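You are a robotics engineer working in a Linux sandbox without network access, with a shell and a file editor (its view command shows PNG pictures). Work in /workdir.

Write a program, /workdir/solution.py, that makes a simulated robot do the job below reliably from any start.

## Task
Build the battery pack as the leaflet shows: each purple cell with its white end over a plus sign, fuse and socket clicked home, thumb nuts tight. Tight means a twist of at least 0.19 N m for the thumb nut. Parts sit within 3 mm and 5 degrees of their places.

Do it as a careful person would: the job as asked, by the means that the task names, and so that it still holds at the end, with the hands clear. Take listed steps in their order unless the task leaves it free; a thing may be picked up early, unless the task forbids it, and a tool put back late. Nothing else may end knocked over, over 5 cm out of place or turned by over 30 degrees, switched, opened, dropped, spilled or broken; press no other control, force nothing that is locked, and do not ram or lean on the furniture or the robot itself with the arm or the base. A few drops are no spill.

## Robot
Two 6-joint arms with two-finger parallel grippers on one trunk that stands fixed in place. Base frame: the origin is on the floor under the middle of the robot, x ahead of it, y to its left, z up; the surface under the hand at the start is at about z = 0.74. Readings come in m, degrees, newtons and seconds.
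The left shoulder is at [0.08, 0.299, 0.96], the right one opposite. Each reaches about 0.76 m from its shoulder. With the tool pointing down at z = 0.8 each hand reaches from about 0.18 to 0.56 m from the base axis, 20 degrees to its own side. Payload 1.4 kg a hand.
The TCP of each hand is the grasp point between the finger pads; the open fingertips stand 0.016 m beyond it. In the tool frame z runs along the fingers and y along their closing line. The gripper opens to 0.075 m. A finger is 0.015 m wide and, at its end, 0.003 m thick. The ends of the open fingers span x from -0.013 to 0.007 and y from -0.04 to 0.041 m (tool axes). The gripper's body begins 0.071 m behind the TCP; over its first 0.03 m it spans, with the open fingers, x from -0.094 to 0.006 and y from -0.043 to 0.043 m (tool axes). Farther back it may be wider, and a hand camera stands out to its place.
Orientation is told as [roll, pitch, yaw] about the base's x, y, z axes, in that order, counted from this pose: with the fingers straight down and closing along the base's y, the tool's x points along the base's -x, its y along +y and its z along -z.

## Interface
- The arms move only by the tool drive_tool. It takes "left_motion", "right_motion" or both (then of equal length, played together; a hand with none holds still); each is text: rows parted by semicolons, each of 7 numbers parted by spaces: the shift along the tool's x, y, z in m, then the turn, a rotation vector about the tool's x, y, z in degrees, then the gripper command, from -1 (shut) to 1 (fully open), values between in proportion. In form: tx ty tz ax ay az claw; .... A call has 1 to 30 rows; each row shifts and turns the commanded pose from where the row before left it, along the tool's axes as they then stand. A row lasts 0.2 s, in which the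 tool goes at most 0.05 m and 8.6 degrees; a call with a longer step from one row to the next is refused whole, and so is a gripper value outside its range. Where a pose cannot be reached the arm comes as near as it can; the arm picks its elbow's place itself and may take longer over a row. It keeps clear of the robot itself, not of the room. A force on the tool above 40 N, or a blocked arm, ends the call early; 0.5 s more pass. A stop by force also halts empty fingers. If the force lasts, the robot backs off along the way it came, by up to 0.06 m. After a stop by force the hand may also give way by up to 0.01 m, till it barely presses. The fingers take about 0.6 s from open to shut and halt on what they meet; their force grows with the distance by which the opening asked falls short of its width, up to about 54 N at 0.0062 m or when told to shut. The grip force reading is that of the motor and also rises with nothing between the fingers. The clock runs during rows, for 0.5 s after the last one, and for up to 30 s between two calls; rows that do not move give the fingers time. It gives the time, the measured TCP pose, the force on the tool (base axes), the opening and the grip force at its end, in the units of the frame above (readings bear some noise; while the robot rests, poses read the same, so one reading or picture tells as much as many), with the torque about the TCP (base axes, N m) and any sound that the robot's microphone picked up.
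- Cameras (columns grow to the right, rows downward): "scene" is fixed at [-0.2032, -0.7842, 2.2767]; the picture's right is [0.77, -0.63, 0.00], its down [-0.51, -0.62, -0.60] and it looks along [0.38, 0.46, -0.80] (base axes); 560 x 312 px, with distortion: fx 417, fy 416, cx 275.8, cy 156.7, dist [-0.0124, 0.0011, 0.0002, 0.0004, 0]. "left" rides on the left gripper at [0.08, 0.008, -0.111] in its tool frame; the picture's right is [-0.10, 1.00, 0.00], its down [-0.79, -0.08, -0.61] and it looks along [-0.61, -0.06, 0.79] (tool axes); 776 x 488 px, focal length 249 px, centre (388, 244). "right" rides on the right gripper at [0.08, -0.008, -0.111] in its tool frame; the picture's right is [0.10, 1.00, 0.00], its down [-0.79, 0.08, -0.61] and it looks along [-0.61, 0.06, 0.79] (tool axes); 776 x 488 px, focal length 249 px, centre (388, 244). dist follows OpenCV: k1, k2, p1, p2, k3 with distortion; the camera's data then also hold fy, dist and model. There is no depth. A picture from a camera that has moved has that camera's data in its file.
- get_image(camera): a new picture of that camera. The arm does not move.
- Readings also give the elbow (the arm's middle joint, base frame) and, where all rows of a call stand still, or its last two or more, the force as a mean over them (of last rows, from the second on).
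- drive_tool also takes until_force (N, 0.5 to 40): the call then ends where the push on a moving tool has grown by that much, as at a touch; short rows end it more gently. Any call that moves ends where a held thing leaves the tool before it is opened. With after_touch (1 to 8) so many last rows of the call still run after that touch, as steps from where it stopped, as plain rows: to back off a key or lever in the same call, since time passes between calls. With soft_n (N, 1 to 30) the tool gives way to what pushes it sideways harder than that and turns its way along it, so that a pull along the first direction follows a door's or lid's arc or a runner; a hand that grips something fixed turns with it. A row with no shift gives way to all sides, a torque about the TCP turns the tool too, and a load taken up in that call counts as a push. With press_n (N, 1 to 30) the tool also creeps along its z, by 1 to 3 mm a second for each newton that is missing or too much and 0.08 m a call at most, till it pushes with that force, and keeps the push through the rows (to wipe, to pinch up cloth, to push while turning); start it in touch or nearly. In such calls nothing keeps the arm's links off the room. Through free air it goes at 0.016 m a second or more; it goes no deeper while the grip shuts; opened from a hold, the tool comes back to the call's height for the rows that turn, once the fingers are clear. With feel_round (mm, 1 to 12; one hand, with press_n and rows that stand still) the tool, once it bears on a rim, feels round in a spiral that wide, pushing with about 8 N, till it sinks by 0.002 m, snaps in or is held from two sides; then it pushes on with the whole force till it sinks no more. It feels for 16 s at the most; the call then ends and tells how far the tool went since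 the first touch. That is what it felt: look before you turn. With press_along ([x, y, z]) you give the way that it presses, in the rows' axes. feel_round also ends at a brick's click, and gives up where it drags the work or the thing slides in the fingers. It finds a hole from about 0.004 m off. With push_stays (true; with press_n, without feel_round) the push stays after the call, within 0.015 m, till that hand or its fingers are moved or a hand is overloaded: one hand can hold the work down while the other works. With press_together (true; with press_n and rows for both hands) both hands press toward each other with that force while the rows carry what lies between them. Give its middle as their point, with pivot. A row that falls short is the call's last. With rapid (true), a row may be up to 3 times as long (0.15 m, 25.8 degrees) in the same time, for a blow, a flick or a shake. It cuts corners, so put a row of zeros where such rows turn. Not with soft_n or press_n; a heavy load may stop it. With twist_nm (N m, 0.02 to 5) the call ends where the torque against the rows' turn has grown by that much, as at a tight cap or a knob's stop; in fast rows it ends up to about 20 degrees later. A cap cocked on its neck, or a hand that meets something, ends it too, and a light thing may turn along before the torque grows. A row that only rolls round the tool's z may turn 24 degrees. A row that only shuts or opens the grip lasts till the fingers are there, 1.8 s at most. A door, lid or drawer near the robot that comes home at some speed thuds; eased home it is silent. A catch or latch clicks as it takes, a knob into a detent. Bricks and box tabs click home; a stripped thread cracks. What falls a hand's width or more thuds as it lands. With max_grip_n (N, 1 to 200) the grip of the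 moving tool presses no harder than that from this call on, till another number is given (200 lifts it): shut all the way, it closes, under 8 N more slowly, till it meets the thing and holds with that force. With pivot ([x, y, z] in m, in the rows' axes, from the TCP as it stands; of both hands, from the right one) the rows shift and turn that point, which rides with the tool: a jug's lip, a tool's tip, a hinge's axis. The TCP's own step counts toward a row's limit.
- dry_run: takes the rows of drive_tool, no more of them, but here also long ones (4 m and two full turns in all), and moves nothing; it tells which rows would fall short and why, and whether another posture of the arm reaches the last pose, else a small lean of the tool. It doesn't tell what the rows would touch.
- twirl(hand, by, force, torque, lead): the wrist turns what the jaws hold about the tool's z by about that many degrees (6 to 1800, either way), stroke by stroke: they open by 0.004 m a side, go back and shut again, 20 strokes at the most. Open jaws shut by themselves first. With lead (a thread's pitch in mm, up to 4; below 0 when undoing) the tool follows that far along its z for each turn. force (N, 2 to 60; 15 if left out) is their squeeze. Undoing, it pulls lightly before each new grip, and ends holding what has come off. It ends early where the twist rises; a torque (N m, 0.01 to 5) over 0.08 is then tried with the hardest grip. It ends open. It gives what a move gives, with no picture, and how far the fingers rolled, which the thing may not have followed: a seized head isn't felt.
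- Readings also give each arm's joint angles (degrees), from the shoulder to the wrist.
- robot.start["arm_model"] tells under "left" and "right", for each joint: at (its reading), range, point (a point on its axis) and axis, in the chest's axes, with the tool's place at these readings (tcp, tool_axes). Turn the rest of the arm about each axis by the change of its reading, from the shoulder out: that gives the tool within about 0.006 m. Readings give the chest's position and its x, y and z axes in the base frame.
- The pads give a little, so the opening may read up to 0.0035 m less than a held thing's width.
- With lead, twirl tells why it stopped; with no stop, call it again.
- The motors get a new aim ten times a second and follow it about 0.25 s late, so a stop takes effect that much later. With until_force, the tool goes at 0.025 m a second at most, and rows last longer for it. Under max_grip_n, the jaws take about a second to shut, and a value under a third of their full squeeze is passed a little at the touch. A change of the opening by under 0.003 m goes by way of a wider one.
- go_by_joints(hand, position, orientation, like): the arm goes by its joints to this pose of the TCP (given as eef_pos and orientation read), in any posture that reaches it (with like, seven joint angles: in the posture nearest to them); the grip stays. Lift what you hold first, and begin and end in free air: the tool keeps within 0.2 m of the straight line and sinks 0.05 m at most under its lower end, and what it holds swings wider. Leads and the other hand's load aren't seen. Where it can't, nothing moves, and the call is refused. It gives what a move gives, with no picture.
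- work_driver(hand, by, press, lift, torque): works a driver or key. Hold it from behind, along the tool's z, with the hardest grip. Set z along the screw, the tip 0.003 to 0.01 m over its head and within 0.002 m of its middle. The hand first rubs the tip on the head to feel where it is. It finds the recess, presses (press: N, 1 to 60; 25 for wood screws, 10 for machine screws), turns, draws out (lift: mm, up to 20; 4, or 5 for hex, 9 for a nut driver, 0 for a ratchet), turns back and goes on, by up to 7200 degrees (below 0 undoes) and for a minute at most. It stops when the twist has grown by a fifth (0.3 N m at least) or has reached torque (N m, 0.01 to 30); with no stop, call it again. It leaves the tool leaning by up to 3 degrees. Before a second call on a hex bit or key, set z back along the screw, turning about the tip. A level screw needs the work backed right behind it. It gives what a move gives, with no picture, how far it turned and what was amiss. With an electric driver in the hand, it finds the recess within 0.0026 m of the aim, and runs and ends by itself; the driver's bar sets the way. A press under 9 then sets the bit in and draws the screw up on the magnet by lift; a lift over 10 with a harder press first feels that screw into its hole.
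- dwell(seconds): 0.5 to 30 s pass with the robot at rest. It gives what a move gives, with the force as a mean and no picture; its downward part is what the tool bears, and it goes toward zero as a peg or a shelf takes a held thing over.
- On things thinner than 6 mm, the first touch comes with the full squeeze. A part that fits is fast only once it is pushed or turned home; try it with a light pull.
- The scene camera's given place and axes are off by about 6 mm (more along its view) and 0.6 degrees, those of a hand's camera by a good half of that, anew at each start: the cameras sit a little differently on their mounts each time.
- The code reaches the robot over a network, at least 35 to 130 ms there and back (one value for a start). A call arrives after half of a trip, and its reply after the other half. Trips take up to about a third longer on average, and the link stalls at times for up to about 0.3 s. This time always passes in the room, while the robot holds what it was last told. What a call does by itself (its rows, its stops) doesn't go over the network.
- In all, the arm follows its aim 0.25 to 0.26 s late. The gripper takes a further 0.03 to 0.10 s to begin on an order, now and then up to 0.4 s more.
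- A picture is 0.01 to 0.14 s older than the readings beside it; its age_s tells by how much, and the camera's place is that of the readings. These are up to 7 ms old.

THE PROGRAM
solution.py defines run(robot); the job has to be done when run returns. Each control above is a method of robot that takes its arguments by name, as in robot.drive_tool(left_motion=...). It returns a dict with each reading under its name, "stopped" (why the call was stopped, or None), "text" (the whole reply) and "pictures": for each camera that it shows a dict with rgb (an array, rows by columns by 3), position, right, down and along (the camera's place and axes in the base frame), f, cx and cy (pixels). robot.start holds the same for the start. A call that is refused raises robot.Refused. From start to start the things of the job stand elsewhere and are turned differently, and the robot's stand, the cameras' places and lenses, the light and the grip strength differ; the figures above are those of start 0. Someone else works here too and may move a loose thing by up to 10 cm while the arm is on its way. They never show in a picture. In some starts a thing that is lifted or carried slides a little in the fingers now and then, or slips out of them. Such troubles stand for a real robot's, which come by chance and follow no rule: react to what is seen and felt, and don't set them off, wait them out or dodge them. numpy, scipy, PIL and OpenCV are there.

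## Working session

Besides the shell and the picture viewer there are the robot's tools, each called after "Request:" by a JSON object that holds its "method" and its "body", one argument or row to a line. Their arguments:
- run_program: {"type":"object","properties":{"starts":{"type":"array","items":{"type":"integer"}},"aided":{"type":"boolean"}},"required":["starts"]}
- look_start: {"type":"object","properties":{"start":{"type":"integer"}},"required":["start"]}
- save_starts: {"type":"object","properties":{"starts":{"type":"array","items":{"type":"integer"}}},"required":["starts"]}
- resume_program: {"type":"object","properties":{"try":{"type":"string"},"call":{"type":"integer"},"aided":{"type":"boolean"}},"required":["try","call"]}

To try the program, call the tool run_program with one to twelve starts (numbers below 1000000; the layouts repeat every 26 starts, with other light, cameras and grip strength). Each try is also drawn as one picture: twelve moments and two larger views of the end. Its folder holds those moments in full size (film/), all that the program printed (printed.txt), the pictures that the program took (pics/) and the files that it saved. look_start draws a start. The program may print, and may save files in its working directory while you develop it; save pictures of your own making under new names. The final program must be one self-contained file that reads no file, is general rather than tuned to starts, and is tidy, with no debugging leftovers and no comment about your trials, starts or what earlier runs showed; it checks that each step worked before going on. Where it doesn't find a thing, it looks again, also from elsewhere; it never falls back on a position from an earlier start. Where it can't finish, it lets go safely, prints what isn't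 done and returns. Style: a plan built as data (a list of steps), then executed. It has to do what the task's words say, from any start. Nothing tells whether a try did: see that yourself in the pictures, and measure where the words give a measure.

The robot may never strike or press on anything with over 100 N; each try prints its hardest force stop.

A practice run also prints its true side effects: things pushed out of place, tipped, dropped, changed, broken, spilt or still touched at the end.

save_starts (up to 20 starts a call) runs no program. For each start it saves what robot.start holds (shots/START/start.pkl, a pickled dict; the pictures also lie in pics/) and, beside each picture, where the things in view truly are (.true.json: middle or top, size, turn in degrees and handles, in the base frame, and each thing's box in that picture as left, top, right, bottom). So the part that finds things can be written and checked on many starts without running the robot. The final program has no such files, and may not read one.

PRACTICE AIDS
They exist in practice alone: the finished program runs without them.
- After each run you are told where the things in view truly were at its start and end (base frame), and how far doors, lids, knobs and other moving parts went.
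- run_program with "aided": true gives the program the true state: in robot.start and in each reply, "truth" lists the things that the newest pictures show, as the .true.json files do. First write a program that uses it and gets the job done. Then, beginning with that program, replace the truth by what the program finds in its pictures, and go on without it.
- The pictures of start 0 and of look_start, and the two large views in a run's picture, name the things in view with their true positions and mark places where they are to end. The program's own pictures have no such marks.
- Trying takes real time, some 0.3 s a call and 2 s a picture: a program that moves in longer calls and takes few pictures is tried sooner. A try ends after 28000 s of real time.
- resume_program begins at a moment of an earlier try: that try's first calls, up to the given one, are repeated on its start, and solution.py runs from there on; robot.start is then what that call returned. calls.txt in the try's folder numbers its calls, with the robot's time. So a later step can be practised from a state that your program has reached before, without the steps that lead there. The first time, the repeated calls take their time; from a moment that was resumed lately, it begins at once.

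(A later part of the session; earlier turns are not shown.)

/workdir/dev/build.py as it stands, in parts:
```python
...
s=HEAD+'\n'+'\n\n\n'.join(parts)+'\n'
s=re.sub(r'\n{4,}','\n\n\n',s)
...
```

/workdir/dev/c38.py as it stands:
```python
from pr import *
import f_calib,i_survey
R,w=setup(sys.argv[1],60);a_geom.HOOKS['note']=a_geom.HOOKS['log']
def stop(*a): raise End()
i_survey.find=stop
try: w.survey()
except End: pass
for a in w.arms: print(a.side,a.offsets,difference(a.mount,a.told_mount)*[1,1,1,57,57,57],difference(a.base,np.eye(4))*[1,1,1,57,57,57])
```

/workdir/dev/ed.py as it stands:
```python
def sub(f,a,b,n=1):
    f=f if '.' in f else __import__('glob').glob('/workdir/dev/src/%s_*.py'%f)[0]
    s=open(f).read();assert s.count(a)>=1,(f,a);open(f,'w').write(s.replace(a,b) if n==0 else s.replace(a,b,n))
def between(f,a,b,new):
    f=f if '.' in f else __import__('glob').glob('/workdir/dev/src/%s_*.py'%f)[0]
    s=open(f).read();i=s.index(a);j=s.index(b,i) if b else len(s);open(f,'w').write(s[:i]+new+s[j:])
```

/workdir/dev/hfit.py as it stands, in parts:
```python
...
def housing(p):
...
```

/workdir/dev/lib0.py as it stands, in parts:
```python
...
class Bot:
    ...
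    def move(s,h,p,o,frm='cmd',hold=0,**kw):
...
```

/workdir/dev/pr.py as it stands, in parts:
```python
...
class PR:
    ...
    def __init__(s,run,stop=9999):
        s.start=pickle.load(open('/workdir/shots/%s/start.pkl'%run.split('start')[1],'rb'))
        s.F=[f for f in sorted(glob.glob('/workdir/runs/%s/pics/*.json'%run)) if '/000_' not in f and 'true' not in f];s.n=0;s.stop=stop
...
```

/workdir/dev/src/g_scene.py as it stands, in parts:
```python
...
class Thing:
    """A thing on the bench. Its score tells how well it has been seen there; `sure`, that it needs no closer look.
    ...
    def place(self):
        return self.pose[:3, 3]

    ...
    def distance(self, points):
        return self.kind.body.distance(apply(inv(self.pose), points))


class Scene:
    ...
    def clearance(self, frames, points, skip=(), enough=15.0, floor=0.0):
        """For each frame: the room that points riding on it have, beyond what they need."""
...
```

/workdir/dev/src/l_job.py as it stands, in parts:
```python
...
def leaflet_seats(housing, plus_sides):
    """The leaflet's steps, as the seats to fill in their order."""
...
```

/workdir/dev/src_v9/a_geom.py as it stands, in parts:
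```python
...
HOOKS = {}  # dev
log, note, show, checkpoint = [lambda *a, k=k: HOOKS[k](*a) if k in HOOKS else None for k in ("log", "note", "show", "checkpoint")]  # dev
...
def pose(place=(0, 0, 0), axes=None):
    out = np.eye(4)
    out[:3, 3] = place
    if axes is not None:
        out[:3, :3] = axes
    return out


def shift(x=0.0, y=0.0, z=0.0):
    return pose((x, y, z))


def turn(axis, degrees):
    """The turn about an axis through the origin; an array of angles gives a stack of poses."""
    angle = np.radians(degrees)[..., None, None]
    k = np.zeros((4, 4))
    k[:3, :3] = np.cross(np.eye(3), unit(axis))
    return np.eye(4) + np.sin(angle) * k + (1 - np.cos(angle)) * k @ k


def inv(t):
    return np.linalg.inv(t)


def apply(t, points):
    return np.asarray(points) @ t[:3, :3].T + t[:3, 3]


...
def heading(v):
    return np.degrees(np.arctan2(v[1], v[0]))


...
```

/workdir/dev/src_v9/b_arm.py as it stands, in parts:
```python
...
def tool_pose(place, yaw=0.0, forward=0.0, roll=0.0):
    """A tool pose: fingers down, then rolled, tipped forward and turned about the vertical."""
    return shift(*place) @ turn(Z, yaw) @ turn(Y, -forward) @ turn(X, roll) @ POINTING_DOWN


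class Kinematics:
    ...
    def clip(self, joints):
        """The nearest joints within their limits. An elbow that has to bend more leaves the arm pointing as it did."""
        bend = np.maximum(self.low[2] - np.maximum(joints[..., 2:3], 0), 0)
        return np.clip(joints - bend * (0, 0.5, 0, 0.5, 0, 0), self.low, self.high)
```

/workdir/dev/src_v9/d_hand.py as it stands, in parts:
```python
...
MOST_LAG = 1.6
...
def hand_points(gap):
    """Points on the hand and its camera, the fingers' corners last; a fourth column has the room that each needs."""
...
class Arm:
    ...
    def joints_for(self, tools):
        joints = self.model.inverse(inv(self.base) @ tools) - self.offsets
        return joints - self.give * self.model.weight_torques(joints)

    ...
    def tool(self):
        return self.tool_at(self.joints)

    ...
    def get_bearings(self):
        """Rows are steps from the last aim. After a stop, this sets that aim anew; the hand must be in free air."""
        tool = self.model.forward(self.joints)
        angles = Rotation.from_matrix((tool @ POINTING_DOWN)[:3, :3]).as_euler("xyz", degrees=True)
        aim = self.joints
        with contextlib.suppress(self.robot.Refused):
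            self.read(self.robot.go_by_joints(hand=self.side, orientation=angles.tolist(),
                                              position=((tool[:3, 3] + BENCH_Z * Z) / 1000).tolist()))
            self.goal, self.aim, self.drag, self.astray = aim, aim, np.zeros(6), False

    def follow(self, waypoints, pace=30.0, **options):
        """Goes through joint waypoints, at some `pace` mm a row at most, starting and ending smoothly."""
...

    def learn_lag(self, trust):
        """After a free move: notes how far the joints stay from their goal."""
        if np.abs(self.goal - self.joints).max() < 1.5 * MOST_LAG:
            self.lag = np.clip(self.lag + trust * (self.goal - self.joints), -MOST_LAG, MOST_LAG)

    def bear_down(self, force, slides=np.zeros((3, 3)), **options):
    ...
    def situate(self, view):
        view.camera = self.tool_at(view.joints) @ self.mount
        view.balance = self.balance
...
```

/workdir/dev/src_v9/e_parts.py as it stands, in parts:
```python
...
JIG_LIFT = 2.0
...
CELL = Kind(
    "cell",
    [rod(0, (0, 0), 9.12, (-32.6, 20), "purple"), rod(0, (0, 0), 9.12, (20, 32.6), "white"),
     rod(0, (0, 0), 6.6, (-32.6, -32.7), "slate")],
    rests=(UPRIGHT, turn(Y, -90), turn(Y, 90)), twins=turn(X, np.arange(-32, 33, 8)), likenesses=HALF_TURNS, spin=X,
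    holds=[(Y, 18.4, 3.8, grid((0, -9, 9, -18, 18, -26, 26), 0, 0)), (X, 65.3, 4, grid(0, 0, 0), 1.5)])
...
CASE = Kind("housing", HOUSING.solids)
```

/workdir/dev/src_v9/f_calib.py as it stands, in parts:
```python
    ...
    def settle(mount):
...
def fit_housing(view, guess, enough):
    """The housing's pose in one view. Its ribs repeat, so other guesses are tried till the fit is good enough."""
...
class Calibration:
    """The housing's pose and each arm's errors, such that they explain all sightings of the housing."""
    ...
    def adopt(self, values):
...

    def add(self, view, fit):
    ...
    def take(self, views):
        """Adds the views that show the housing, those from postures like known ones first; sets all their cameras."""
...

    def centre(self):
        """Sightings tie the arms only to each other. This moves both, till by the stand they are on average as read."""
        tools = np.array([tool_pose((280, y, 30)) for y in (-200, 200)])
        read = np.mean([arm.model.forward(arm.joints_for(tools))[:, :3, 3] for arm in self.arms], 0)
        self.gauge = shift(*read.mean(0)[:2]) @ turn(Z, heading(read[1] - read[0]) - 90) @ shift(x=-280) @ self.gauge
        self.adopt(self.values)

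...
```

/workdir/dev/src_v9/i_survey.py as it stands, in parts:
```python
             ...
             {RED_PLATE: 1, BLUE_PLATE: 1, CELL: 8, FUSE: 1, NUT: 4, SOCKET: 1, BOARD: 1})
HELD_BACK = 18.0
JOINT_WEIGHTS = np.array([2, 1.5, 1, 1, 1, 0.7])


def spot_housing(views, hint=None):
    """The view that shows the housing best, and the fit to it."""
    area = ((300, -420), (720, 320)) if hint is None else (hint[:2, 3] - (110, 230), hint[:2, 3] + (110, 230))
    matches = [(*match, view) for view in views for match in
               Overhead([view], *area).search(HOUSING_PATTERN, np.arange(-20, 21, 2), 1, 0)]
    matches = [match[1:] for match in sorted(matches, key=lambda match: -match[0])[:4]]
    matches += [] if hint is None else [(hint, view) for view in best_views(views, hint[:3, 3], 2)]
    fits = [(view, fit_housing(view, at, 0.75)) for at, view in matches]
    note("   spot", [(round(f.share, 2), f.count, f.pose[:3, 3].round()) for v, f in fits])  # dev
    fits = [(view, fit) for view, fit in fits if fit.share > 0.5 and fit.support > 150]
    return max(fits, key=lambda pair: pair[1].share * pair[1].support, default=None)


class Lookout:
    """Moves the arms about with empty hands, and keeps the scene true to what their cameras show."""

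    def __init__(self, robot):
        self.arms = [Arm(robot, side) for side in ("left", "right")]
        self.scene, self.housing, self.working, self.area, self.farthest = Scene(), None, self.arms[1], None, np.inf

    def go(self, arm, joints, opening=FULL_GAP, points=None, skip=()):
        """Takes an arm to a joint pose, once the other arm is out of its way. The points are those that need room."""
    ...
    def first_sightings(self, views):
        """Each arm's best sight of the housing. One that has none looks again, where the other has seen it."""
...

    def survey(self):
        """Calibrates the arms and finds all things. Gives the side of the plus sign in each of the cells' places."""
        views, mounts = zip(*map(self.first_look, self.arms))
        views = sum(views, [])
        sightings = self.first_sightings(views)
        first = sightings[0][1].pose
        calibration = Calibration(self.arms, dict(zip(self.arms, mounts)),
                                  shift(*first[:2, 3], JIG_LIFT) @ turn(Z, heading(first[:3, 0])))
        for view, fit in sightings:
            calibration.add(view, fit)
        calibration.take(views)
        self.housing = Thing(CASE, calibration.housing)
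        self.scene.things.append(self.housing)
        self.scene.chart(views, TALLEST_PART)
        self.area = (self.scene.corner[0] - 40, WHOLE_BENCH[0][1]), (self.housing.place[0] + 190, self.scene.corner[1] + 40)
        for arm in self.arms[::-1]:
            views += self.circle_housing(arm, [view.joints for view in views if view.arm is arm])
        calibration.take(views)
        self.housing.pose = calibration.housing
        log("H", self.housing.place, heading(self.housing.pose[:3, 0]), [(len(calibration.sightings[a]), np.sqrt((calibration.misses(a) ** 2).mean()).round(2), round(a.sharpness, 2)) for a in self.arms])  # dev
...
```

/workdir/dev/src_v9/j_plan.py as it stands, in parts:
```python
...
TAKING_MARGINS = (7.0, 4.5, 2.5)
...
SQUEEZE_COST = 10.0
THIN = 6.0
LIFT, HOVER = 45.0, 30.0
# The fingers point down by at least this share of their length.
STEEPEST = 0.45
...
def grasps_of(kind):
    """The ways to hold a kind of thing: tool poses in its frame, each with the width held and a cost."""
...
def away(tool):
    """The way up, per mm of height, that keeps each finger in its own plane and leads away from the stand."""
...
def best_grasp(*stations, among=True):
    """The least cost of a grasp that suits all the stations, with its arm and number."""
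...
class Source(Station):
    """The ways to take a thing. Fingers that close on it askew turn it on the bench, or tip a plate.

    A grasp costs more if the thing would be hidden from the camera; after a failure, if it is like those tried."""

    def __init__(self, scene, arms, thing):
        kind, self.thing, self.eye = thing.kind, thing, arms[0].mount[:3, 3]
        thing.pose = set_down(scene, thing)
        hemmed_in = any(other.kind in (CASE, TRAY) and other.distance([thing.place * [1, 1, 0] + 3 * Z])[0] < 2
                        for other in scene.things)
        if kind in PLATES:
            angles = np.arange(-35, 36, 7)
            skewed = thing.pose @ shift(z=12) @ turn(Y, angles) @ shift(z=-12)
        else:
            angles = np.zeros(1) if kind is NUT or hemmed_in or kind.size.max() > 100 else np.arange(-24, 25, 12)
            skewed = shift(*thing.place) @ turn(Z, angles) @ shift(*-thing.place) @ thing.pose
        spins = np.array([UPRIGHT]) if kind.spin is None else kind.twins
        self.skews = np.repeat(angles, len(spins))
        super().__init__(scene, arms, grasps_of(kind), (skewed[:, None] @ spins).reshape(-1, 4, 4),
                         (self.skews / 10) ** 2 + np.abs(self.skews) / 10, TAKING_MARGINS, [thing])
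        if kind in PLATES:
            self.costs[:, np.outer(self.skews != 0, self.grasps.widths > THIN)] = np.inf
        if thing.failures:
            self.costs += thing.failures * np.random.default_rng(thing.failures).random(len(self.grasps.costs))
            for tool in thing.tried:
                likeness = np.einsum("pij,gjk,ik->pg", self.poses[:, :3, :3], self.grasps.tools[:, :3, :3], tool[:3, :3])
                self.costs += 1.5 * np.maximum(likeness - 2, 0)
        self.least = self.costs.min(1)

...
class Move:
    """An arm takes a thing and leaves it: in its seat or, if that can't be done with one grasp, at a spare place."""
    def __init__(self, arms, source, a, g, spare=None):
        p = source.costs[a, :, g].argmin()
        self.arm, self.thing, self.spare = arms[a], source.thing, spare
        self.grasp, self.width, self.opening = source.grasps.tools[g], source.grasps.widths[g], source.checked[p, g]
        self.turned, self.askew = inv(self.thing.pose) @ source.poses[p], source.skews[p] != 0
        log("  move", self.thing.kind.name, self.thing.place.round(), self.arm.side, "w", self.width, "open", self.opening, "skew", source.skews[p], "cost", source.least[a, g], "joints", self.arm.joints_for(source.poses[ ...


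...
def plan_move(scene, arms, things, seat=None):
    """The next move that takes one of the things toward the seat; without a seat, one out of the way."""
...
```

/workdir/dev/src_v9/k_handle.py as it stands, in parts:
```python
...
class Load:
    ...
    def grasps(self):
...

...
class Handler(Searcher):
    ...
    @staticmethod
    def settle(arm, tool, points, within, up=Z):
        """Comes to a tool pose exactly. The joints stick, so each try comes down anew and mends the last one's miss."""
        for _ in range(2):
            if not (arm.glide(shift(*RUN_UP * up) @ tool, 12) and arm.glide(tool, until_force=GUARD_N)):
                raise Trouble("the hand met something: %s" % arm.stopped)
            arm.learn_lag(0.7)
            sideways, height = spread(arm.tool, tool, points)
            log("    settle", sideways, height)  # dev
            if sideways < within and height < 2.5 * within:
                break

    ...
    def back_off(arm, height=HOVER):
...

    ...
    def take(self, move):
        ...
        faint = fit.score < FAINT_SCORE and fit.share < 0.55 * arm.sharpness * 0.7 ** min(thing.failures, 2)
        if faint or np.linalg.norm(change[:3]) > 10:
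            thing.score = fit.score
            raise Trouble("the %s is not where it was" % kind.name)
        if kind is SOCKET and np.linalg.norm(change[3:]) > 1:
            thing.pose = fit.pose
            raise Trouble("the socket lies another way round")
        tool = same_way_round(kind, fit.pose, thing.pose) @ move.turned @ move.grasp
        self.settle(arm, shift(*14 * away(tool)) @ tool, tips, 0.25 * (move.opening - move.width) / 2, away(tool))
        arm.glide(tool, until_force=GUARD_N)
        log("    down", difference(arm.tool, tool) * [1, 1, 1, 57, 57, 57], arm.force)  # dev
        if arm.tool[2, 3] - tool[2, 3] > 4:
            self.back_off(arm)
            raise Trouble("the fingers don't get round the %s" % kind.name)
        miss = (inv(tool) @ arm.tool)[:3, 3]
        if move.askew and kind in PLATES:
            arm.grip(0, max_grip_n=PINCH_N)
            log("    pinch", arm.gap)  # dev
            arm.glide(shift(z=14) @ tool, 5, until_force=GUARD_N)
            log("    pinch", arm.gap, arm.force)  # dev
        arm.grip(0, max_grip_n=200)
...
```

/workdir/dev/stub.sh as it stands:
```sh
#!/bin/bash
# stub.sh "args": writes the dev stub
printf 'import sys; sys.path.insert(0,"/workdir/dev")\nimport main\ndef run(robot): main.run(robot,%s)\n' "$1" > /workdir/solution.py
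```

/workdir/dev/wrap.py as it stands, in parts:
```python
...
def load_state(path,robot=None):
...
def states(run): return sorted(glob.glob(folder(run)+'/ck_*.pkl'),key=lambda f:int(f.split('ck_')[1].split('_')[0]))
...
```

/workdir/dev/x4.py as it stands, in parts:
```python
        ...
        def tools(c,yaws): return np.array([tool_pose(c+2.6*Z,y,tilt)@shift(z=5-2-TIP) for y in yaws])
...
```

```bash
cd /workdir/dev; cp -r src src_v10; cat > e5.py <<'E'
from ed import *
sub('i','''def spot_housing(views, hint=None):
    """The view that shows the housing best, and the fit to it."""''','''def tilted_guess(view, at, degrees):
    """The pose in which a view shows a thing that seems to lie there, if the camera is tilted by so much about x and y."""
    eye = view.camera[:3, 3]
    tilt = shift(*eye) @ turn(X, degrees[0]) @ turn(Y, degrees[1]) @ shift(*-eye)
    ray = apply(inv(tilt), at[:3, 3]) - eye
    return tilt @ pose(eye + ray * (at[2, 3] - eye[2]) / ray[2], at[:3, :3])


def spot_housing(views, hint=None):
    """The view that shows the housing best, and the fit to it."""''')
between('i','''    fits = [(view, fit_housing(view, at, 0.75)) for at, view in matches]''','''class Lookout:''','''    for tilt in CAMERA_TILTS:
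        fits = [(view, fit_housing(view, tilted_guess(view, at, tilt), 0.75)) for at, view in matches]
        note("   spot", tilt, [(round(f.share, 2), f.count, f.pose[:3, 3].round()) for v, f in fits])  # dev
        fits = [(view, fit) for view, fit in fits if fit.share > 0.5 and fit.support > 150]
        if fits:
            return max(fits, key=lambda pair: pair[1].share * pair[1].support)
    return None


''')
sub('i','HELD_BACK = 18.0\n','HELD_BACK = 18.0\nCAMERA_TILTS = ((0, 0), (0, 5), (0, -5), (5, 0), (-5, 0), (5, 5), (-5, 5), (5, -5), (-5, -5))\n')
between('i','''    def survey(self):''','''        self.housing = Thing(CASE, calibration.housing)''','''    def calibrate(self, views, mounts):
        """A calibration, grown from each arm's best sight of the housing. A view that no other bears out is dropped."""
        for last_try in (False, False, True):
            sightings = self.first_sightings(views)
            first = sightings[0][1].pose
            calibration = Calibration(self.arms, dict(zip(self.arms, mounts)),
                                      shift(*first[:2, 3], JIG_LIFT) @ turn(Z, heading(first[:3, 0])))
            for view, fit in sightings:
                calibration.add(view, fit)
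            calibration.take(views)
            lone = [view for view, _ in sightings if len(calibration.sightings[view.arm]) < 2]
            log("calibrate", [len(calibration.sightings[arm]) for arm in self.arms])  # dev
            if last_try or not lone:
                return calibration
            views[:] = [view for view in views if view not in lone]
            calibration.undo(views)

    def survey(self):
        """Calibrates the arms and finds all things. Gives the side of the plus sign in each of the cells' places."""
        views, mounts = zip(*map(self.first_look, self.arms))
        views = sum(views, [])
        calibration = self.calibrate(views, mounts)
''')
sub('f','''    def centre(self):''','''    def undo(self, views):
        """Leaves the arms and the views as they were before."""
        self.gauge = np.eye(4)
        self.adopt(0 * self.values)
        for view in views:
            view.sighting = None
            self.situate(view)

    def centre(self):''')
sub('d','''    def learn_lag(self, trust):
        """After a free move: notes how far the joints stay from their goal."""
        if np.abs(self.goal - self.joints).max() < 1.5 * MOST_LAG:
            self.lag = np.clip(self.lag + trust * (self.goal - self.joints), -MOST_LAG, MOST_LAG)
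''','''    def learn_lag(self, trust, most=MOST_LAG):
        """After a free move: notes how far the joints stay from their goal. If that is very far, the aim may be astray."""
        miss = self.goal - self.joints
        if np.abs(miss).max() < 1.5 * most:
            self.lag = np.clip(self.lag + trust * miss, -most, most)
        self.astray |= max(np.abs(self.lag).max(), np.abs(miss).max() / 1.5) >= MOST_LAG
''')
sub('d','''            self.goal, self.aim, self.drag, self.astray = aim, aim, np.zeros(6), False
''','''            self.goal, self.aim, self.drag, self.astray = aim, aim, np.zeros(6), False
        self.lag = self.lag / max(np.abs(self.lag).max(), 1)
''')
sub('k','def settle(arm, tool, points, within, up=Z):','def settle(arm, tool, points, within, up=Z, most_lag=MOST_LAG):')
sub('k','arm.learn_lag(0.7)','arm.learn_lag(0.7, most_lag)')
sub('k','log("    settle", sideways, height)','log("    settle", sideways, height, arm.lag)')
sub('k','''        self.settle(arm, shift(*14 * away(tool)) @ tool, tips, 0.25 * (move.opening - move.width) / 2, away(tool))''','''        self.settle(arm, shift(*14 * away(tool)) @ tool, tips, 0.25 * (move.opening - move.width) / 2, away(tool),
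                    MOST_LAG * (2 if thing.failures > 1 else 1))''')
sub('k','''        if arm.tool[2, 3] - tool[2, 3] > 4:
            self.back_off(arm)''','''        if arm.tool[2, 3] - tool[2, 3] > 4 + min(thing.failures, 4):
            self.back_off(arm)''')
E
cat ed.py; python e5.py; grep -n "class Lookout" -B8 src/i_survey.py | head -30; grep -n "^CELL = " -B3 -A8 src/e_parts.py; grep -n "def clearance" -A26 src/g_scene.py
cat > c49.py <<'E'
from pr import *
import __main__;__main__.PR=PR
w=load_state('/tmp/042_start49.pkl');c=max([t for t in w.scene.things if t.kind is CELL],key=lambda t:t.place[0]);print(c.pose)
a=w.arms[1]
for tilt in range(25,56,5): print(tilt,a.joints_for(tool_pose(c.place,20,tilt)@turn(Z,90)@shift(z=-13)))
p0=c.pose
for dx,dy,yaw in [(0,0,0),(-10,0,0),(-20,0,0),(-30,0,0),(-40,0,-15),(-52,0,-19),(0,0,30),(0,0,-30),(0,0,-60),(-15,0,-60),(-15,0,-90),(-15,0,60),(0,-60,0),(0,-120,0),(-20,-120,0),(0,-180,0)]:
    c.pose=shift(*p0[:3,3]+(dx,dy,0))@turn(Z,yaw)@shift(*-p0[:3,3])@p0;t=time.time();s=Source(w.scene,w.arms,c);k,i,g=best_grasp(s);p=s.costs[i,:,g].argmin();T=s.poses[p]@s.grasps.tools[g]
    print(dx,dy,yaw,round(k,1),i,s.grasps.widths[g],s.skews[p],w.arms[i].joints_for(T),round(time.time()-t,1),flush=True)
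E
(timeout 100 python c38.py 042_start38 | grep -v take > /tmp/38.log & timeout 60 python c49.py; wait); cut -c1-250 /tmp/38.log
```

```text
def sub(f,a,b,n=1):
    f=f if '.' in f else __import__('glob').glob('/workdir/dev/src/%s_*.py'%f)[0]
    s=open(f).read();assert s.count(a)>=1,(f,a);open(f,'w').write(s.replace(a,b) if n==0 else s.replace(a,b,n))
def between(f,a,b,new):
    f=f if '.' in f else __import__('glob').glob('/workdir/dev/src/%s_*.py'%f)[0]
    s=open(f).read();i=s.index(a);j=s.index(b,i) if b else len(s);open(f,'w').write(s[:i]+new+s[j:])
33-        fits = [(view, fit_housing(view, tilted_guess(view, at, tilt), 0.75)) for at, view in matches]
34-        note("   spot", tilt, [(round(f.share, 2), f.count, f.pose[:3, 3].round()) for v, f in fits])  # dev
35-        fits = [(view, fit) for view, fit in fits if fit.share > 0.5 and fit.support > 150]
36-        if fits:
37-            return max(fits, key=lambda pair: pair[1].share * pair[1].support)
38-    return None
39-
40-
41:class Lookout:
142-BLUE_PLATE = plate("blue", (-44.4, 44.4), ((-86, -2.8), (2.8, 86)))
143-RED_PLATE = plate("red", (-66.7, 0, 66.7), ((-86.2, -47.3), (-41.7, 41.7), (47.3, 86.2)))
144-PLATES = (BLUE_PLATE, RED_PLATE)
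145:CELL = Kind(
146-    "cell",
147-    [rod(0, (0, 0), 9.12, (-32.6, 20), "purple"), rod(0, (0, 0), 9.12, (20, 32.6), "white"),
148-     rod(0, (0, 0), 6.6, (-32.6, -32.7), "slate")],
149-    rests=(UPRIGHT, turn(Y, -90), turn(Y, 90)), twins=turn(X, np.arange(-32, 33, 8)), likenesses=HALF_TURNS, spin=X,
150-    holds=[(Y, 18.4, 3.8, grid((0, -9, 9, -18, 18, -26, 26), 0, 0)), (X, 65.3, 4, grid(0, 0, 0), 1.5)])
151-BAR = Kind(
152-    "bar", [box((-10, 10), (-96.3, 96.3), (-6.9, 6.9), "slate")],
153-    rests=(UPRIGHT, turn(Y, 90)), twins=(*HALF_TURNS, turn(X, 180), turn(Y, 180)),
121:    def clearance(self, frames, points, skip=(), enough=15.0, floor=0.0):
122-        """For each frame: the room that points riding on it have, beyond what they need."""
123-        frames = np.reshape(frames, (-1, 4, 4))
124-        world = (points[:, :3] @ frames[:, :3, :3].transpose(0, 2, 1) + frames[:, None, :3, 3]).astype(np.float32)
125-        ahead, high = world[..., 0], world[..., 2]
126-        room = np.minimum(off_stand(ahead, high), np.minimum(high - floor, ahead - TRUNK_X))
127-        shoulder = np.hypot(ahead - SHOULDER_X, np.abs(world[..., 1]) - SHOULDER_Y) - SHOULDER_RADIUS
128-        room = np.minimum(room, np.maximum(shoulder, high - SHOULDER_Z))
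129-        if self.area:
130-            room = np.minimum(room, high - self.heights[self.area.cells(world)])
131-        room = (room - points[:, 3]).min(1, initial=enough)
132-        frame, point = np.nonzero((high < 75 + enough) & (room > -3)[:, None])
133-        world = world[frame, point]
134-        for thing in self.things:
135-            if thing not in skip:
136-                low, high = thing.bounds()
137-                near = np.flatnonzero(((world > low - enough - 8) & (world < high + enough + 8)).all(1))
138-                for batch in np.array_split(near, len(near) // 4000 + 1) if len(near) else ():
139-                    distance = thing.distance(world[batch])
140-                    np.minimum.at(room, frame[batch], distance - points[point[batch], 3])
141-        return room
142-
143-    @staticmethod
144-    def raised(arm, joints, height, drawn_in=0.0):
145-        """Joints with the tool at least at that height, and drawn in by so much; by more where the arm is too short."""
146-        tool = arm.tool_at(joints)
147-        rise = max(height - tool[2, 3], 0)
[[  0.3   0.9  -0.  686.5]
 [ -0.9   0.3  -0.  -63. ]
 [  0.    0.    1.    8.5]
 [  0.    0.    0.    1. ]]
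25 [16.5 87.8 -9.4 64.7 -2.1 87.1]
30 [16.5 88.9 -0.5 58.7 -2.3 87.2]
35 [16.4 75.9 29.7 37.3 -2.6 87.3]
40 [16.3 71.4 42.1 24.2 -2.9 87.4]
45 [16.2 69.1 50.9 12.8 -3.1 87.6]
50 [16.2 68.2 57.4  2.1 -3.4 87.8]
55 [16.1 68.2 62.3 -7.9 -3.6 88. ]
0 0 0 17.6 1 65.3 12 [18.8 74.4 31.5 27.5 -9.8 -9.1] 5.2
-10 0 0 8.9 1 65.3 0 [21.2 79.2 18.2 41.9  0.3  1.2] 1.3
-20 0 0 3.5 1 65.3 0 [21.5 76.1 24.  40.1  0.5  1.5] 0.5
-30 0 0 3.4 1 65.3 0 [21.9 72.5 31.1 37.2  0.7  1.9] 0.4
-40 0 -15 6.7 1 65.3 0 [24.1 73.3 28.7 41.9 10.5 16.1] 6.3
-52 0 -19 9.4 1 65.3 0 [24.6 75.8 22.5 50.  11.8 20.7] 2.1
0 0 30 5.8 1 18.4 0 [  26.2   78.1   23.2   48.9    4.  -111.3] 0.6
0 0 -30 5.7 1 18.4 0 [ 18.3  75.4  26.4  41.2 -16.4 -62.9] 0.3
0 0 -60 3.2 1 18.4 0 [ 18.2  77.5  21.3  42.6 -13.7 -29.9] 0.8
-15 0 -60 1.9 1 18.4 0 [ 19.2  74.1  28.3  38.9 -13.1 -29.1] 0.2
-15 0 -90 1.5 1 18.4 0 [21.4 73.9 28.5 37.9  0.4  1.4] 0.2
-15 0 60 2.1 1 18.4 0 [23.6 75.  26.4 40.7 13.8 32. ] 0.2
0 -60 0 3.1 1 65.3 0 [15.2 74.1 29.2 35.5 -3.5 -3.5] 0.3
0 -120 0 3.1 1 18.4 0 [ 16.2  75.3  26.5  51.8   5.5 -93.2] 0.7
-20 -120 0 2.3 1 65.3 0 [ 9.9 71.8 30.5 44.4 -5.7 -8.4] 0.3
0 -180 0 2.6 1 65.3 0 [  3.2  71.1  33.3  39.  -10.1 -13.6] 0.4
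[24 5s]    spot (0, 0) [(0.79, 450, array([ 492., -130.,    9.])), (0.32, 450, array([ 430., -120.,  -23.])), (0.23, 450, array([436., -92.,  -2.])), (0.27, 450, array([ 433., -116.,  -23.]))]
[24 10s]    spot (0, 0) [(0.71, 450, array([ 474., -128.,   -4.])), (0.64, 450, array([ 476., -136.,   -6.])), (0.67, 450, array([ 464., -140.,   -6.])), (0.71, 450, array([ 462., -129.,   -7.]))]
[24 25s] calibrate [1, 11]
[24 29s]    spot (0, 0) [(0.32, 450, array([ 430., -120.,  -23.])), (0.23, 450, array([436., -92.,  -2.])), (0.27, 450, array([ 433., -116.,  -23.])), (0.18, 450, array([ 378., -178.,   -0.]))]
[24 33s]    spot (0, 5) [(0.4, 450, array([ 432., -120.,  -27.])), (0.22, 450, array([ 436., -107.,  -14.])), (0.35, 450, array([ 427., -113.,  -12.])), (0.2, 450, array([ 416., -215.,  -29.]))]
[24 36s]    spot (0, -5) [(0.26, 450, array([ 428., -116.,   -9.])), (0.22, 450, array([435., -94.,  12.])), (0.28, 450, array([435., -95.,   8.])), (0.15, 450, array([ 391., -168.,    4.]))]
[24 39s]    spot (5, 0) [(0.66, 450, array([ 435., -118.,  -34.])), (0.21, 450, array([439., -75., -15.])), (0.68, 450, array([ 437., -114.,  -33.])), (0.24, 439, array([ 432., -248.,  -55.]))]
[24 43s]    spot (0, 0) [(0.71, 450, array([ 474., -128.,   -4.])), (0.64, 450, array([ 476., -136.,   -6.])), (0.67, 450, array([ 464., -140.,   -6.])), (0.71, 450, array([ 462., -129.,   -7.]))]
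[24 49s] calibrate [7, 11]
[42 58s] H [ 477.  -125.3    2. ] 0.83 [(16, 1.37, 0.71), (20, 1.22, 0.67)]
left [-1.3 -0.6 -0.2 -4.6  2.7 -2.1] [ 0.6  0.5 -1.6 -0.1 -0.3 -0. ] [-3.2  6.3 -1.6  0.5 -0.4  2.9]
right [-2.3  0.  -0.6  0.9 -0.2 -3.2] [-0.5 -0.2 -1.7  0.1 -0.1 -0.1] [-2.5 -0.5  1.1  0.1 -0.1  2.9]
```

```bash
cd /workdir/dev; cat > e6.py <<'E'
from ed import *
sub('j','THIN = 6.0\n','THIN = 6.0\nSCOOP_LIFT, SCOOP_COST = 4.5, 6.0\n')
sub('j','''    A grasp costs more if the thing would be hidden from the camera; after a failure, if it is like those tried."""
''','''    A far cell can be scooped up from the side. The lower finger then slides on the bench, which lifts the hand a little.
    A grasp costs more if the thing would be hidden from the camera; after a failure, if it is like those tried."""
''')
sub('j','''        self.skews = np.repeat(angles, len(spins))
        super().__init__(scene, arms, grasps_of(kind), (skewed[:, None] @ spins).reshape(-1, 4, 4),
                         (self.skews / 10) ** 2 + np.abs(self.skews) / 10, TAKING_MARGINS, [thing])
''','''        scoops = turn(X, np.array([-36, 36]))[:2 * (kind is CELL and not hemmed_in and thing.place[2] < 12)]
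        self.skews = np.r_[np.zeros(len(scoops)), np.repeat(angles, len(spins))]
        self.scooped = np.arange(len(self.skews)) < len(scoops)
        poses = np.r_[shift(z=SCOOP_LIFT) @ thing.pose @ scoops, (skewed[:, None] @ spins).reshape(-1, 4, 4)]
        super().__init__(scene, arms, grasps_of(kind), poses,
                         (self.skews / 10) ** 2 + np.abs(self.skews) / 10 + SCOOP_COST * self.scooped, TAKING_MARGINS, [thing])
        self.costs[:, np.outer(self.scooped, self.grasps.widths > 2 * kind.size.min())] = np.inf
''')
sub('j','''        self.turned, self.askew = inv(self.thing.pose) @ source.poses[p], source.skews[p] != 0
''','''        self.askew, self.lift = source.skews[p] != 0, SCOOP_LIFT * source.scooped[p]
        self.turned = inv(self.thing.pose) @ shift(z=-self.lift) @ source.poses[p]
''')
sub('j','"skew", source.skews[p],','"skew", source.skews[p], "lift", self.lift,')
sub('k','> 4 + min(thing.failures, 4):','> 4 + max(min(thing.failures, 4), move.lift / 2):')
E
python e6.py; cat > c49.py <<'E'
from pr import *
import __main__;__main__.PR=PR
w=load_state('/tmp/042_start49.pkl');c=max([t for t in w.scene.things if t.kind is CELL],key=lambda t:t.place[0])
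a_geom.HOOKS['log']=print
m=plan_move(w.scene,w.arms,[c]);T=c.pose@m.turned@m.grasp;print(apply(T,hand_points(m.opening)[:,:3])[:,2].min(),m.grasp,w.scene.clearance(T,hand_points(m.opening),[c],floor=-20))
E
timeout 60 python c49.py && ./stub.sh "tries=5,skip=range(0,11),last=12"
```

```text
  plan first 7.781177997589111 last 0.0 direct inf
  relay 12.586746454238892 then right 0.63889533 usable 218
  move cell [687. -63.   9.] right w 18.4 open 23.4 skew 0.0 lift 4.5 cost 7.781178 joints [ 14.  78.  27.  38. -12.  85.] [370. -20.   9.]
-1.9598128829608683 [[-1.   0.  -0.1  1.7]
 [ 0.   1.   0.   0. ]
 [ 0.1  0.  -1.  12.6]
 [ 0.   0.   0.   1. ]] [-2.1]
```

Request:
{"method": "run_program", "body": {
  "starts": [49,30],
  "aided": true
}}

```text
start 49: the program ran to its end; ended at 248 s after 121 calls; force stops 0; side effects: none; picture: runs/044_start49/film.png
truly, at the start (base frame, m): battery cell middle [0.462, 0.283, 0.753], turned -75.0 degrees; battery cell middle [0.472, 0.242, 0.753], turned -75.0 degrees; battery cell middle [0.483, 0.201, 0.753], turned -75.0 degrees; battery cell middle [0.684, -0.065, 0.749], turned -161.0 degrees; battery cell middle [0.384, 0.262, 0.753], turned -75.0 degrees; battery cell middle [0.395, 0.222, 0.753], turned -75.0 degrees; battery cell middle [0.387, 0.177, 0.753], turned -75.0 degrees; battery cell middle [0.416, 0.141, 0.753], turned -75.0 degrees; contact plate middle [0.62, 0.241, 0.761], turned -96.0 degrees; contact plate middle [0.664, 0.236, 0.761], turned -96.0 degrees; control board middle [0.565, -0.489, 0.756], turned -73.0 degrees; hold-down bar middle [0.356, -0.384, 0.747], turned 67.0 degrees; pack lid middle [0.44, -0.107, 0.759], turned -90.0 degrees; fuse middle [0.544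, -0.419, 0.762], turned -95.0 degrees; output socket middle [0.632, -0.453, 0.756], turned 115.0 degrees; thumb nut middle [0.475, -0.323, 0.753], turned 85.0 degrees
truly, at the end (base frame, m): battery cell middle [0.462, 0.283, 0.753], turned -75.0 degrees; battery cell middle [0.472, 0.242, 0.753], turned -75.0 degrees; battery cell middle [0.483, 0.201, 0.753], turned -75.0 degrees; battery cell middle [0.684, -0.065, 0.749], turned -161.0 degrees; battery cell middle [0.384, 0.262, 0.753], turned -75.0 degrees; battery cell middle [0.395, 0.222, 0.753], turned -75.0 degrees; battery cell middle [0.387, 0.177, 0.753], turned -75.0 degrees; battery cell middle [0.416, 0.141, 0.753], turned -75.0 degrees; contact plate middle [0.62, 0.241, 0.761], turned -96.0 degrees; contact plate middle [0.664, 0.236, 0.761], turned -96.0 degrees; control board middle [0.565, -0.489, 0.756], turned -73.0 degrees; hold-down bar middle [0.356, -0.384, 0.747], turned 67.0 degrees; pack lid middle [0.44, -0.107, 0.759], turned -90.0 degrees; fuse middle [0.546, -0.157, 0.767], turned -90.0 degrees; output socket middle [0.632, -0.453, 0.756], turned 115.0 degrees; thumb nut middle [0.475, -0.323, 0.753], turned 85.0 degrees
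done

start 30: the program ran to its end; ended at 295 s after 143 calls; force stops 0; side effects: none; picture: runs/044_start30/film.png
truly, at the start (base frame, m): battery cell middle [0.475, 0.242, 0.753], turned -90.0 degrees; battery cell middle [0.475, 0.2, 0.753], turned -90.0 degrees; battery cell middle [0.475, 0.158, 0.753], turned -90.0 degrees; battery cell middle [0.666, -0.081, 0.749], turned 45.0 degrees; battery cell middle [0.377, 0.247, 0.756], turned -122.0 degrees; battery cell middle [0.395, 0.2, 0.753], turned -90.0 degrees; battery cell middle [0.395, 0.158, 0.753], turned -90.0 degrees; battery cell middle [0.395, 0.116, 0.753], turned -90.0 degrees; contact plate middle [0.651, 0.167, 0.761], turned -61.0 degrees; contact plate middle [0.69, 0.189, 0.761], turned -61.0 degrees; control board middle [0.357, -0.491, 0.75], turned -81.0 degrees; hold-down bar middle [0.412, -0.455, 0.747], turned -88.0 degrees; pack lid middle [0.419, -0.144, 0.759], turned -72.0 degrees; fuse middle [0.6, -0.604, 0.744], turned 116.0 degrees; output socket middle [0.583, -0.462, 0.762], turned -49.0 degrees; thumb nut middle [0.663, -0.534, 0.747], turned -66.0 degrees
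truly, at the end (base frame, m): battery cell middle [0.475, 0.242, 0.753], turned -90.0 degrees; battery cell middle [0.475, 0.2, 0.753], turned -90.0 degrees; battery cell middle [0.475, 0.158, 0.753], turned -90.0 degrees; battery cell middle [0.666, -0.081, 0.749], turned 45.0 degrees; battery cell middle [0.377, 0.247, 0.756], turned -122.0 degrees; contact plate middle [0.651, 0.167, 0.761], turned -61.0 degrees; contact plate middle [0.69, 0.189, 0.761], turned -61.0 degrees; control board middle [0.357, -0.491, 0.75], turned -81.0 degrees; hold-down bar middle [0.412, -0.455, 0.747], turned -88.0 degrees; pack lid middle [0.419, -0.144, 0.759], turned -72.0 degrees; fuse middle [0.546, -0.207, 0.767], turned 90.0 degrees; output socket middle [0.583, -0.462, 0.762], turned -49.0 degrees; thumb nut middle [0.663, -0.534, 0.747], turned -66.0 degrees; thumb nut middle [0.511, -0.399, 0.753], turned 85.0 degrees; thumb nut middle [0.743, -0.526, 0.747], turned 118.0 degrees; thumb nut middle [0.556, -0.4, 0.753], turned -111.0 degrees
done
```

```bash
cd /workdir/dev; grep -E "behind|=====|BRING|mem" ../runs/044_start*/log.txt | cut -c1-200; grep -E "move|settle|down \[|hover" ../runs/044_start30/log.txt | cut -c1-170 | head -20; ps aux --sort=-%cpu | head -5 | cut -c1-200; cat > c49.py <<'E'
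from pr import *
w=load_state(states('044_start49')[0]);c=max([t for t in w.scene.things if t.kind is CELL],key=lambda t:t.place[0])
a_geom.HOOKS['log']=print
S=leaflet_seats(w.housing.pose,w.plus)
for extra in (S[:2],S[:9]):
    sc=copy.copy(w.scene);sc.things=sc.things+[Thing(s.kind,s.pose) for s in extra]
    s=Source(sc,w.arms,c);k,i,g=best_grasp(s);m=Move(w.arms,s,i,g);T=c.pose@m.turned@m.grasp
    print(min(t.distance(apply(T,hand_points(m.opening)[:,:3])).min() for t in sc.things if t is not c))
E
timeout 40 python c49.py
```

```text
../runs/044_start30/log.txt:87 ===== near t 216 cpu 37
../runs/044_start30/log.txt:87   behind red plate [655.6 158.4  21.1] 0.70 0.70
../runs/044_start30/log.txt:87   behind cell [667.3 -91.6   8. ] 2.17 3.95
../runs/044_start30/log.txt:87 ===== fuse t 228 cpu 49
../runs/044_start30/log.txt:143 ===== end t 400 cpu 60
../runs/044_start30/log.txt:143 mem 435
../runs/044_start49/log.txt:87 ===== near t 209 cpu 44
../runs/044_start49/log.txt:87   behind cell [687.5 -63.6   8. ] 7.78 7.78
../runs/044_start49/log.txt:87 ===== fuse t 216 cpu 50
../runs/044_start49/log.txt:121 ===== end t 331 cpu 60
../runs/044_start49/log.txt:121 mem 276
94   move fuse [ 595. -618.    4.] right w 26.20 open 40.20 skew 0.00 lift 0.00 cost 1.45 joints [-25.  72.  33.  42.  24.  35.] [ 365. -435.    4.]
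97     hover 0.81 0.67 85 [-2.7 -1.4  0.4  0.   0.  -0.5]
99     settle 1.36 0.16 [ 0.1  0.  -0.2  0.1  0.1  0. ]
100     down [ 0.2 -1.   1.9 -0.  -0.2 -0. ] [-0.3  1.3  0.1]
108   move fuse [ 365. -435.    4.] right w 26.20 open 40.20 skew 0.00 lift 0.00 cost 0.62 joints [  4.  38. 117.  24.  35. -91.] direct
111     hover 0.83 0.90 78 [-0.6  4.5 -0.1 -0.  -0.   0.2]
113     settle 1.06 0.44 [ 0.1 -0.   0.2 -0.6  0.1 -0.1]
114     down [ 0.7 -0.3 -0.2  0.2 -0.6 -0.3] [-0.2 -0.7  1.3]
121     settle 1.26 1.16 [ 0.2 -0.4  0.9 -0.7 -0.   0.2]
123     settle 0.44 0.81 [ 0.2 -0.2  0.6 -0.5  0.1  0.3]
126     settle 0.26 0.25 [ 0.2 -0.1  0.3 -0.2  0.1  0.1]
USER       PID %CPU %MEM    VSZ   RSS TTY      STAT START   TIME COMMAND
root       449  0.5  0.0      0     0 ?        I    12:11   1:16 [kdamond.0]
root         1  0.5  0.3  67016 14036 ?        S<Ll 12:11   1:10 /process_api --firecracker-init --addr 0.0.0.0:2024 --max-ws-buffer-size 32768 --block-local-connections --log-vsock-port 5002 --contro
root      3440  0.0  0.0      0     0 ?        I    15:36   0:00 [kworker/0:0-virtio_vsock]
  move cell [687. -64.   9.] right w 18.4 open 23.4 skew 0.0 lift 4.5 cost 7.7769938 joints [ 14.  78.  27.  38. -11.  86.] direct
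5.843343
  move cell [687. -64.   9.] right w 18.4 open 23.4 skew 0.0 lift 4.5 cost 7.7769938 joints [ 14.  78.  27.  38. -11.  86.] direct
5.843343
```

```bash
cd /workdir/dev; for r in 041_start29 041_start32 041_start34 040_start22 039_start21; do echo $r; grep -hE "===== (near|blue|bar|lid|end|sock)|mem" ../runs/$r/log.txt | tr '\n' ';'; echo; done; grep -h " mem " ../runs/0{39,40,41}_*/log.txt | tr '\n' ';'; free -m
```

```text
041_start29
88 ===== near t 208 cpu 23;88 ===== blue plate t 208 cpu 23;418 ===== bar t 1074 cpu 62;1015 ===== end t 2848 cpu 363;1015 mem 432;
041_start32
87 ===== near t 209 cpu 31;87 ===== blue plate t 210 cpu 31;481 ===== bar t 1254 cpu 93;613 ===== socket t 1617 cpu 137;698 ===== lid t 1882 cpu 150;900 ===== end t 2659 cpu 179;900 mem 443;
041_start34
87 ===== near t 191 cpu 27;87 ===== blue plate t 196 cpu 30;449 ===== bar t 1153 cpu 78;569 ===== socket t 1458 cpu 113;687 ===== lid t 1796 cpu 132;1107 ===== end t 3710 cpu 268;1107 mem 453;
040_start22
88 ===== socket t 186 cpu 23;127 ===== end t 293 cpu 32;127 mem 284;
039_start21
88 ===== near t 220 cpu 44;88 ===== blue plate t 220 cpu 44;525 ===== bar t 1077 cpu 168;598 ===== socket t 1257 cpu 219;787 ===== lid t 1820 cpu 253;802 ===== end t 1857 cpu 266;802 mem 422;
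1399 mem 365;1249 mem 465;802 mem 422;2353 mem 460;1442 mem 468;3010 mem 455;158 mem 441;135 mem 206;127 mem 284;169 mem 452;1015 mem 432;816 mem 422;900 mem 443;815 mem 457;1107 mem 453;1075 mem 428;               total        used        free      shared  buff/cache   available
Mem:            3984         343        3450          13         432        3640
Swap:              0           0           0
```

```bash
cd /workdir/dev; ls src; grep -n "def spare_places" -A60 src/j*.py; free -m
```

```text
__pycache__
a_geom.py
b_arm.py
c_vision.py
d_hand.py
e_parts.py
f_calib.py
g_scene.py
h_find.py
i_survey.py
j_plan.py
k_handle.py
l_job.py
281:def spare_places(scene, thing, now, near, count=800):
282-    """Poses on bare bench, clear of all things, in which the thing can be left; and their costs.
283-
284-    In most it lies at rest. In some it is tipped, much as it is now or nearly upright, and will tumble over."""
285-    kind, random = thing.kind, np.random.default_rng(len(scene.things) + int(thing.place[0]))
286-    cells = np.argwhere(scene.bare > 16) * scene.area.step + scene.area.low
287-    cells = cells[(cells[:, 0] < 600) & (np.linalg.norm(cells - near[:2], axis=1) < 450)]
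288-    tips = turn(np.eye(3)[kind.size.argmax()], np.array([-22, 22]))
289-    ways, others = np.r_[kind.all_rests, now @ tips, tips @ tips, [now]], len(kind.all_rests) - 1
290-    ways[:, :2, 3], ways[:, 2, 3] = 0, -(ways[:, 2, :3] @ kind.body.corners.T).min(1)
291-    chosen = random.choice(len(ways), 6 * count, p=unit(np.r_[3.0, np.ones(others), np.full(4, 0.6), 0.9]) ** 2)
292-    poses = turn(Z, random.uniform(0, 360, len(chosen))) @ ways[chosen]
293-    poses[:, :2, 3] += random.choice(np.vstack([cells, thing.place[:2]]), len(chosen))
294-    corners = np.c_[grid(*kind.body.bounds.T), np.zeros(8)]
295-    skin = np.vstack([corners, kind.skin[::len(kind.skin) // 25 + 1]])
296-    world = skin[:, :3] @ poses[:, :3, :3].transpose(0, 2, 1) + poses[:, None, :3, 3]
297-    good = np.flatnonzero(scene.bare[scene.area.cells(world)].min(1) > 8)
298-    for other in scene.things:
299-        if other is not thing:
300-            good = good[other.distance(world[good].reshape(-1, 3)).reshape(-1, len(skin)).min(1) > 16]
301-    good = good[:count]
302-    costs = np.r_[0, np.full(others, 2.5), 15, 15, 25, 25, 18][chosen[good]]
303-    return poses[good], costs + np.linalg.norm(poses[good, :2, 3] - near[:2], axis=1) / 500
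304-
305-
306-def plan_relay(scene, arms, source, target, limit):
307-    """A move to a spare place from which the thing gets on to the target, if there is one that costs less than the limit.
308-
309-    Where no place leads there, one that turns the thing the right way up will do."""
310-    thing, grasps, seat = source.thing, source.grasps, target and target.seat
311-    poses, costs = spare_places(scene, thing, thing.pose, (thing.place + seat.place) / 2 if seat else thing.place)
312-    usable = source.least + grasps.costs < best_grasp(source)[0] + 1
313-    for station, lying in itertools.product(filter(None, (source, target)), lying_grasps(thing.kind)):
314-        least = best_grasp(station, among=lying)[0]
315-        usable |= lying & (station.least + grasps.costs < least + 5)
316-    if not (len(poses) and usable.any()):
317-        return None
318-    spare, some = Station(scene, arms, grasps, poses, costs, TAKING_MARGINS, [thing], usable), np.flatnonzero(usable.any(0))
319-    tipped = np.linalg.norm(poses[:, 2, :3] - (seat.pose if seat else thing.kind.rests[0])[2, :3], axis=1)
320-    while True:
321-        there = spare.costs[..., some] + (source.least + grasps.costs)[:, None, some]
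322-        onward = spare.costs[..., some] + ((target.least if seat else 0 * usable) + grasps.costs)[:, None, some]
323-        costs = there.min((0, 2)) + np.minimum(onward.min((0, 2)), 40 + 20 * tipped) + REGRASP_COST
324-        p = costs.argmin()
325-        if costs[p] >= limit:
326-            return None
327-        (a1, g1), (a2, g2) = ((a, some[g]) for a, g in (cheapest(there[:, p]), cheapest(onward[:, p])))
328-        goes_on = seat and np.isfinite(onward[a2, p].min())
329-        if not (source.check_best(a1, g1) or spare.check(p, g1)
330-                or goes_on and (target.check_best(a2, g2) or spare.check(p, g2))):
331-            log("  relay", costs[p], "then", arms[a2].side, spare.costs[a2, p, g2], "usable", len(some))  # dev
332-            return Move(arms, source, a1, g1, poses[p])
333-
334-
335-def plan_perch(scene, arms, source, housing):
336-    """A plate that lies flat can't be taken by its edge. This move lays it across the walls, where fingers get under it."""
337-    kind, grasps = source.thing.kind, source.grasps
338-    poses = [housing @ shift(x, -95, 32.3) @ turn(Z, yaw) @ turn(Y, 90) for x in (-25, 25) for yaw in (80, 100, 260, 280)]
339-    costs = [best_grasp(Source(scene, arms, Thing(kind, at)), among=grasps.widths < THIN)[0] for at in poses]
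340-    perch = Station(scene, arms, grasps, np.concatenate(np.array(poses)[:, None] @ kind.twins),
341-                    np.repeat(costs, len(kind.twins)), LEAVING_MARGINS, [source.thing], leeway=0.7)
               total        used        free      shared  buff/cache   available
Mem:            3984         320        3571          13         333        3664
Swap:              0           0           0
```

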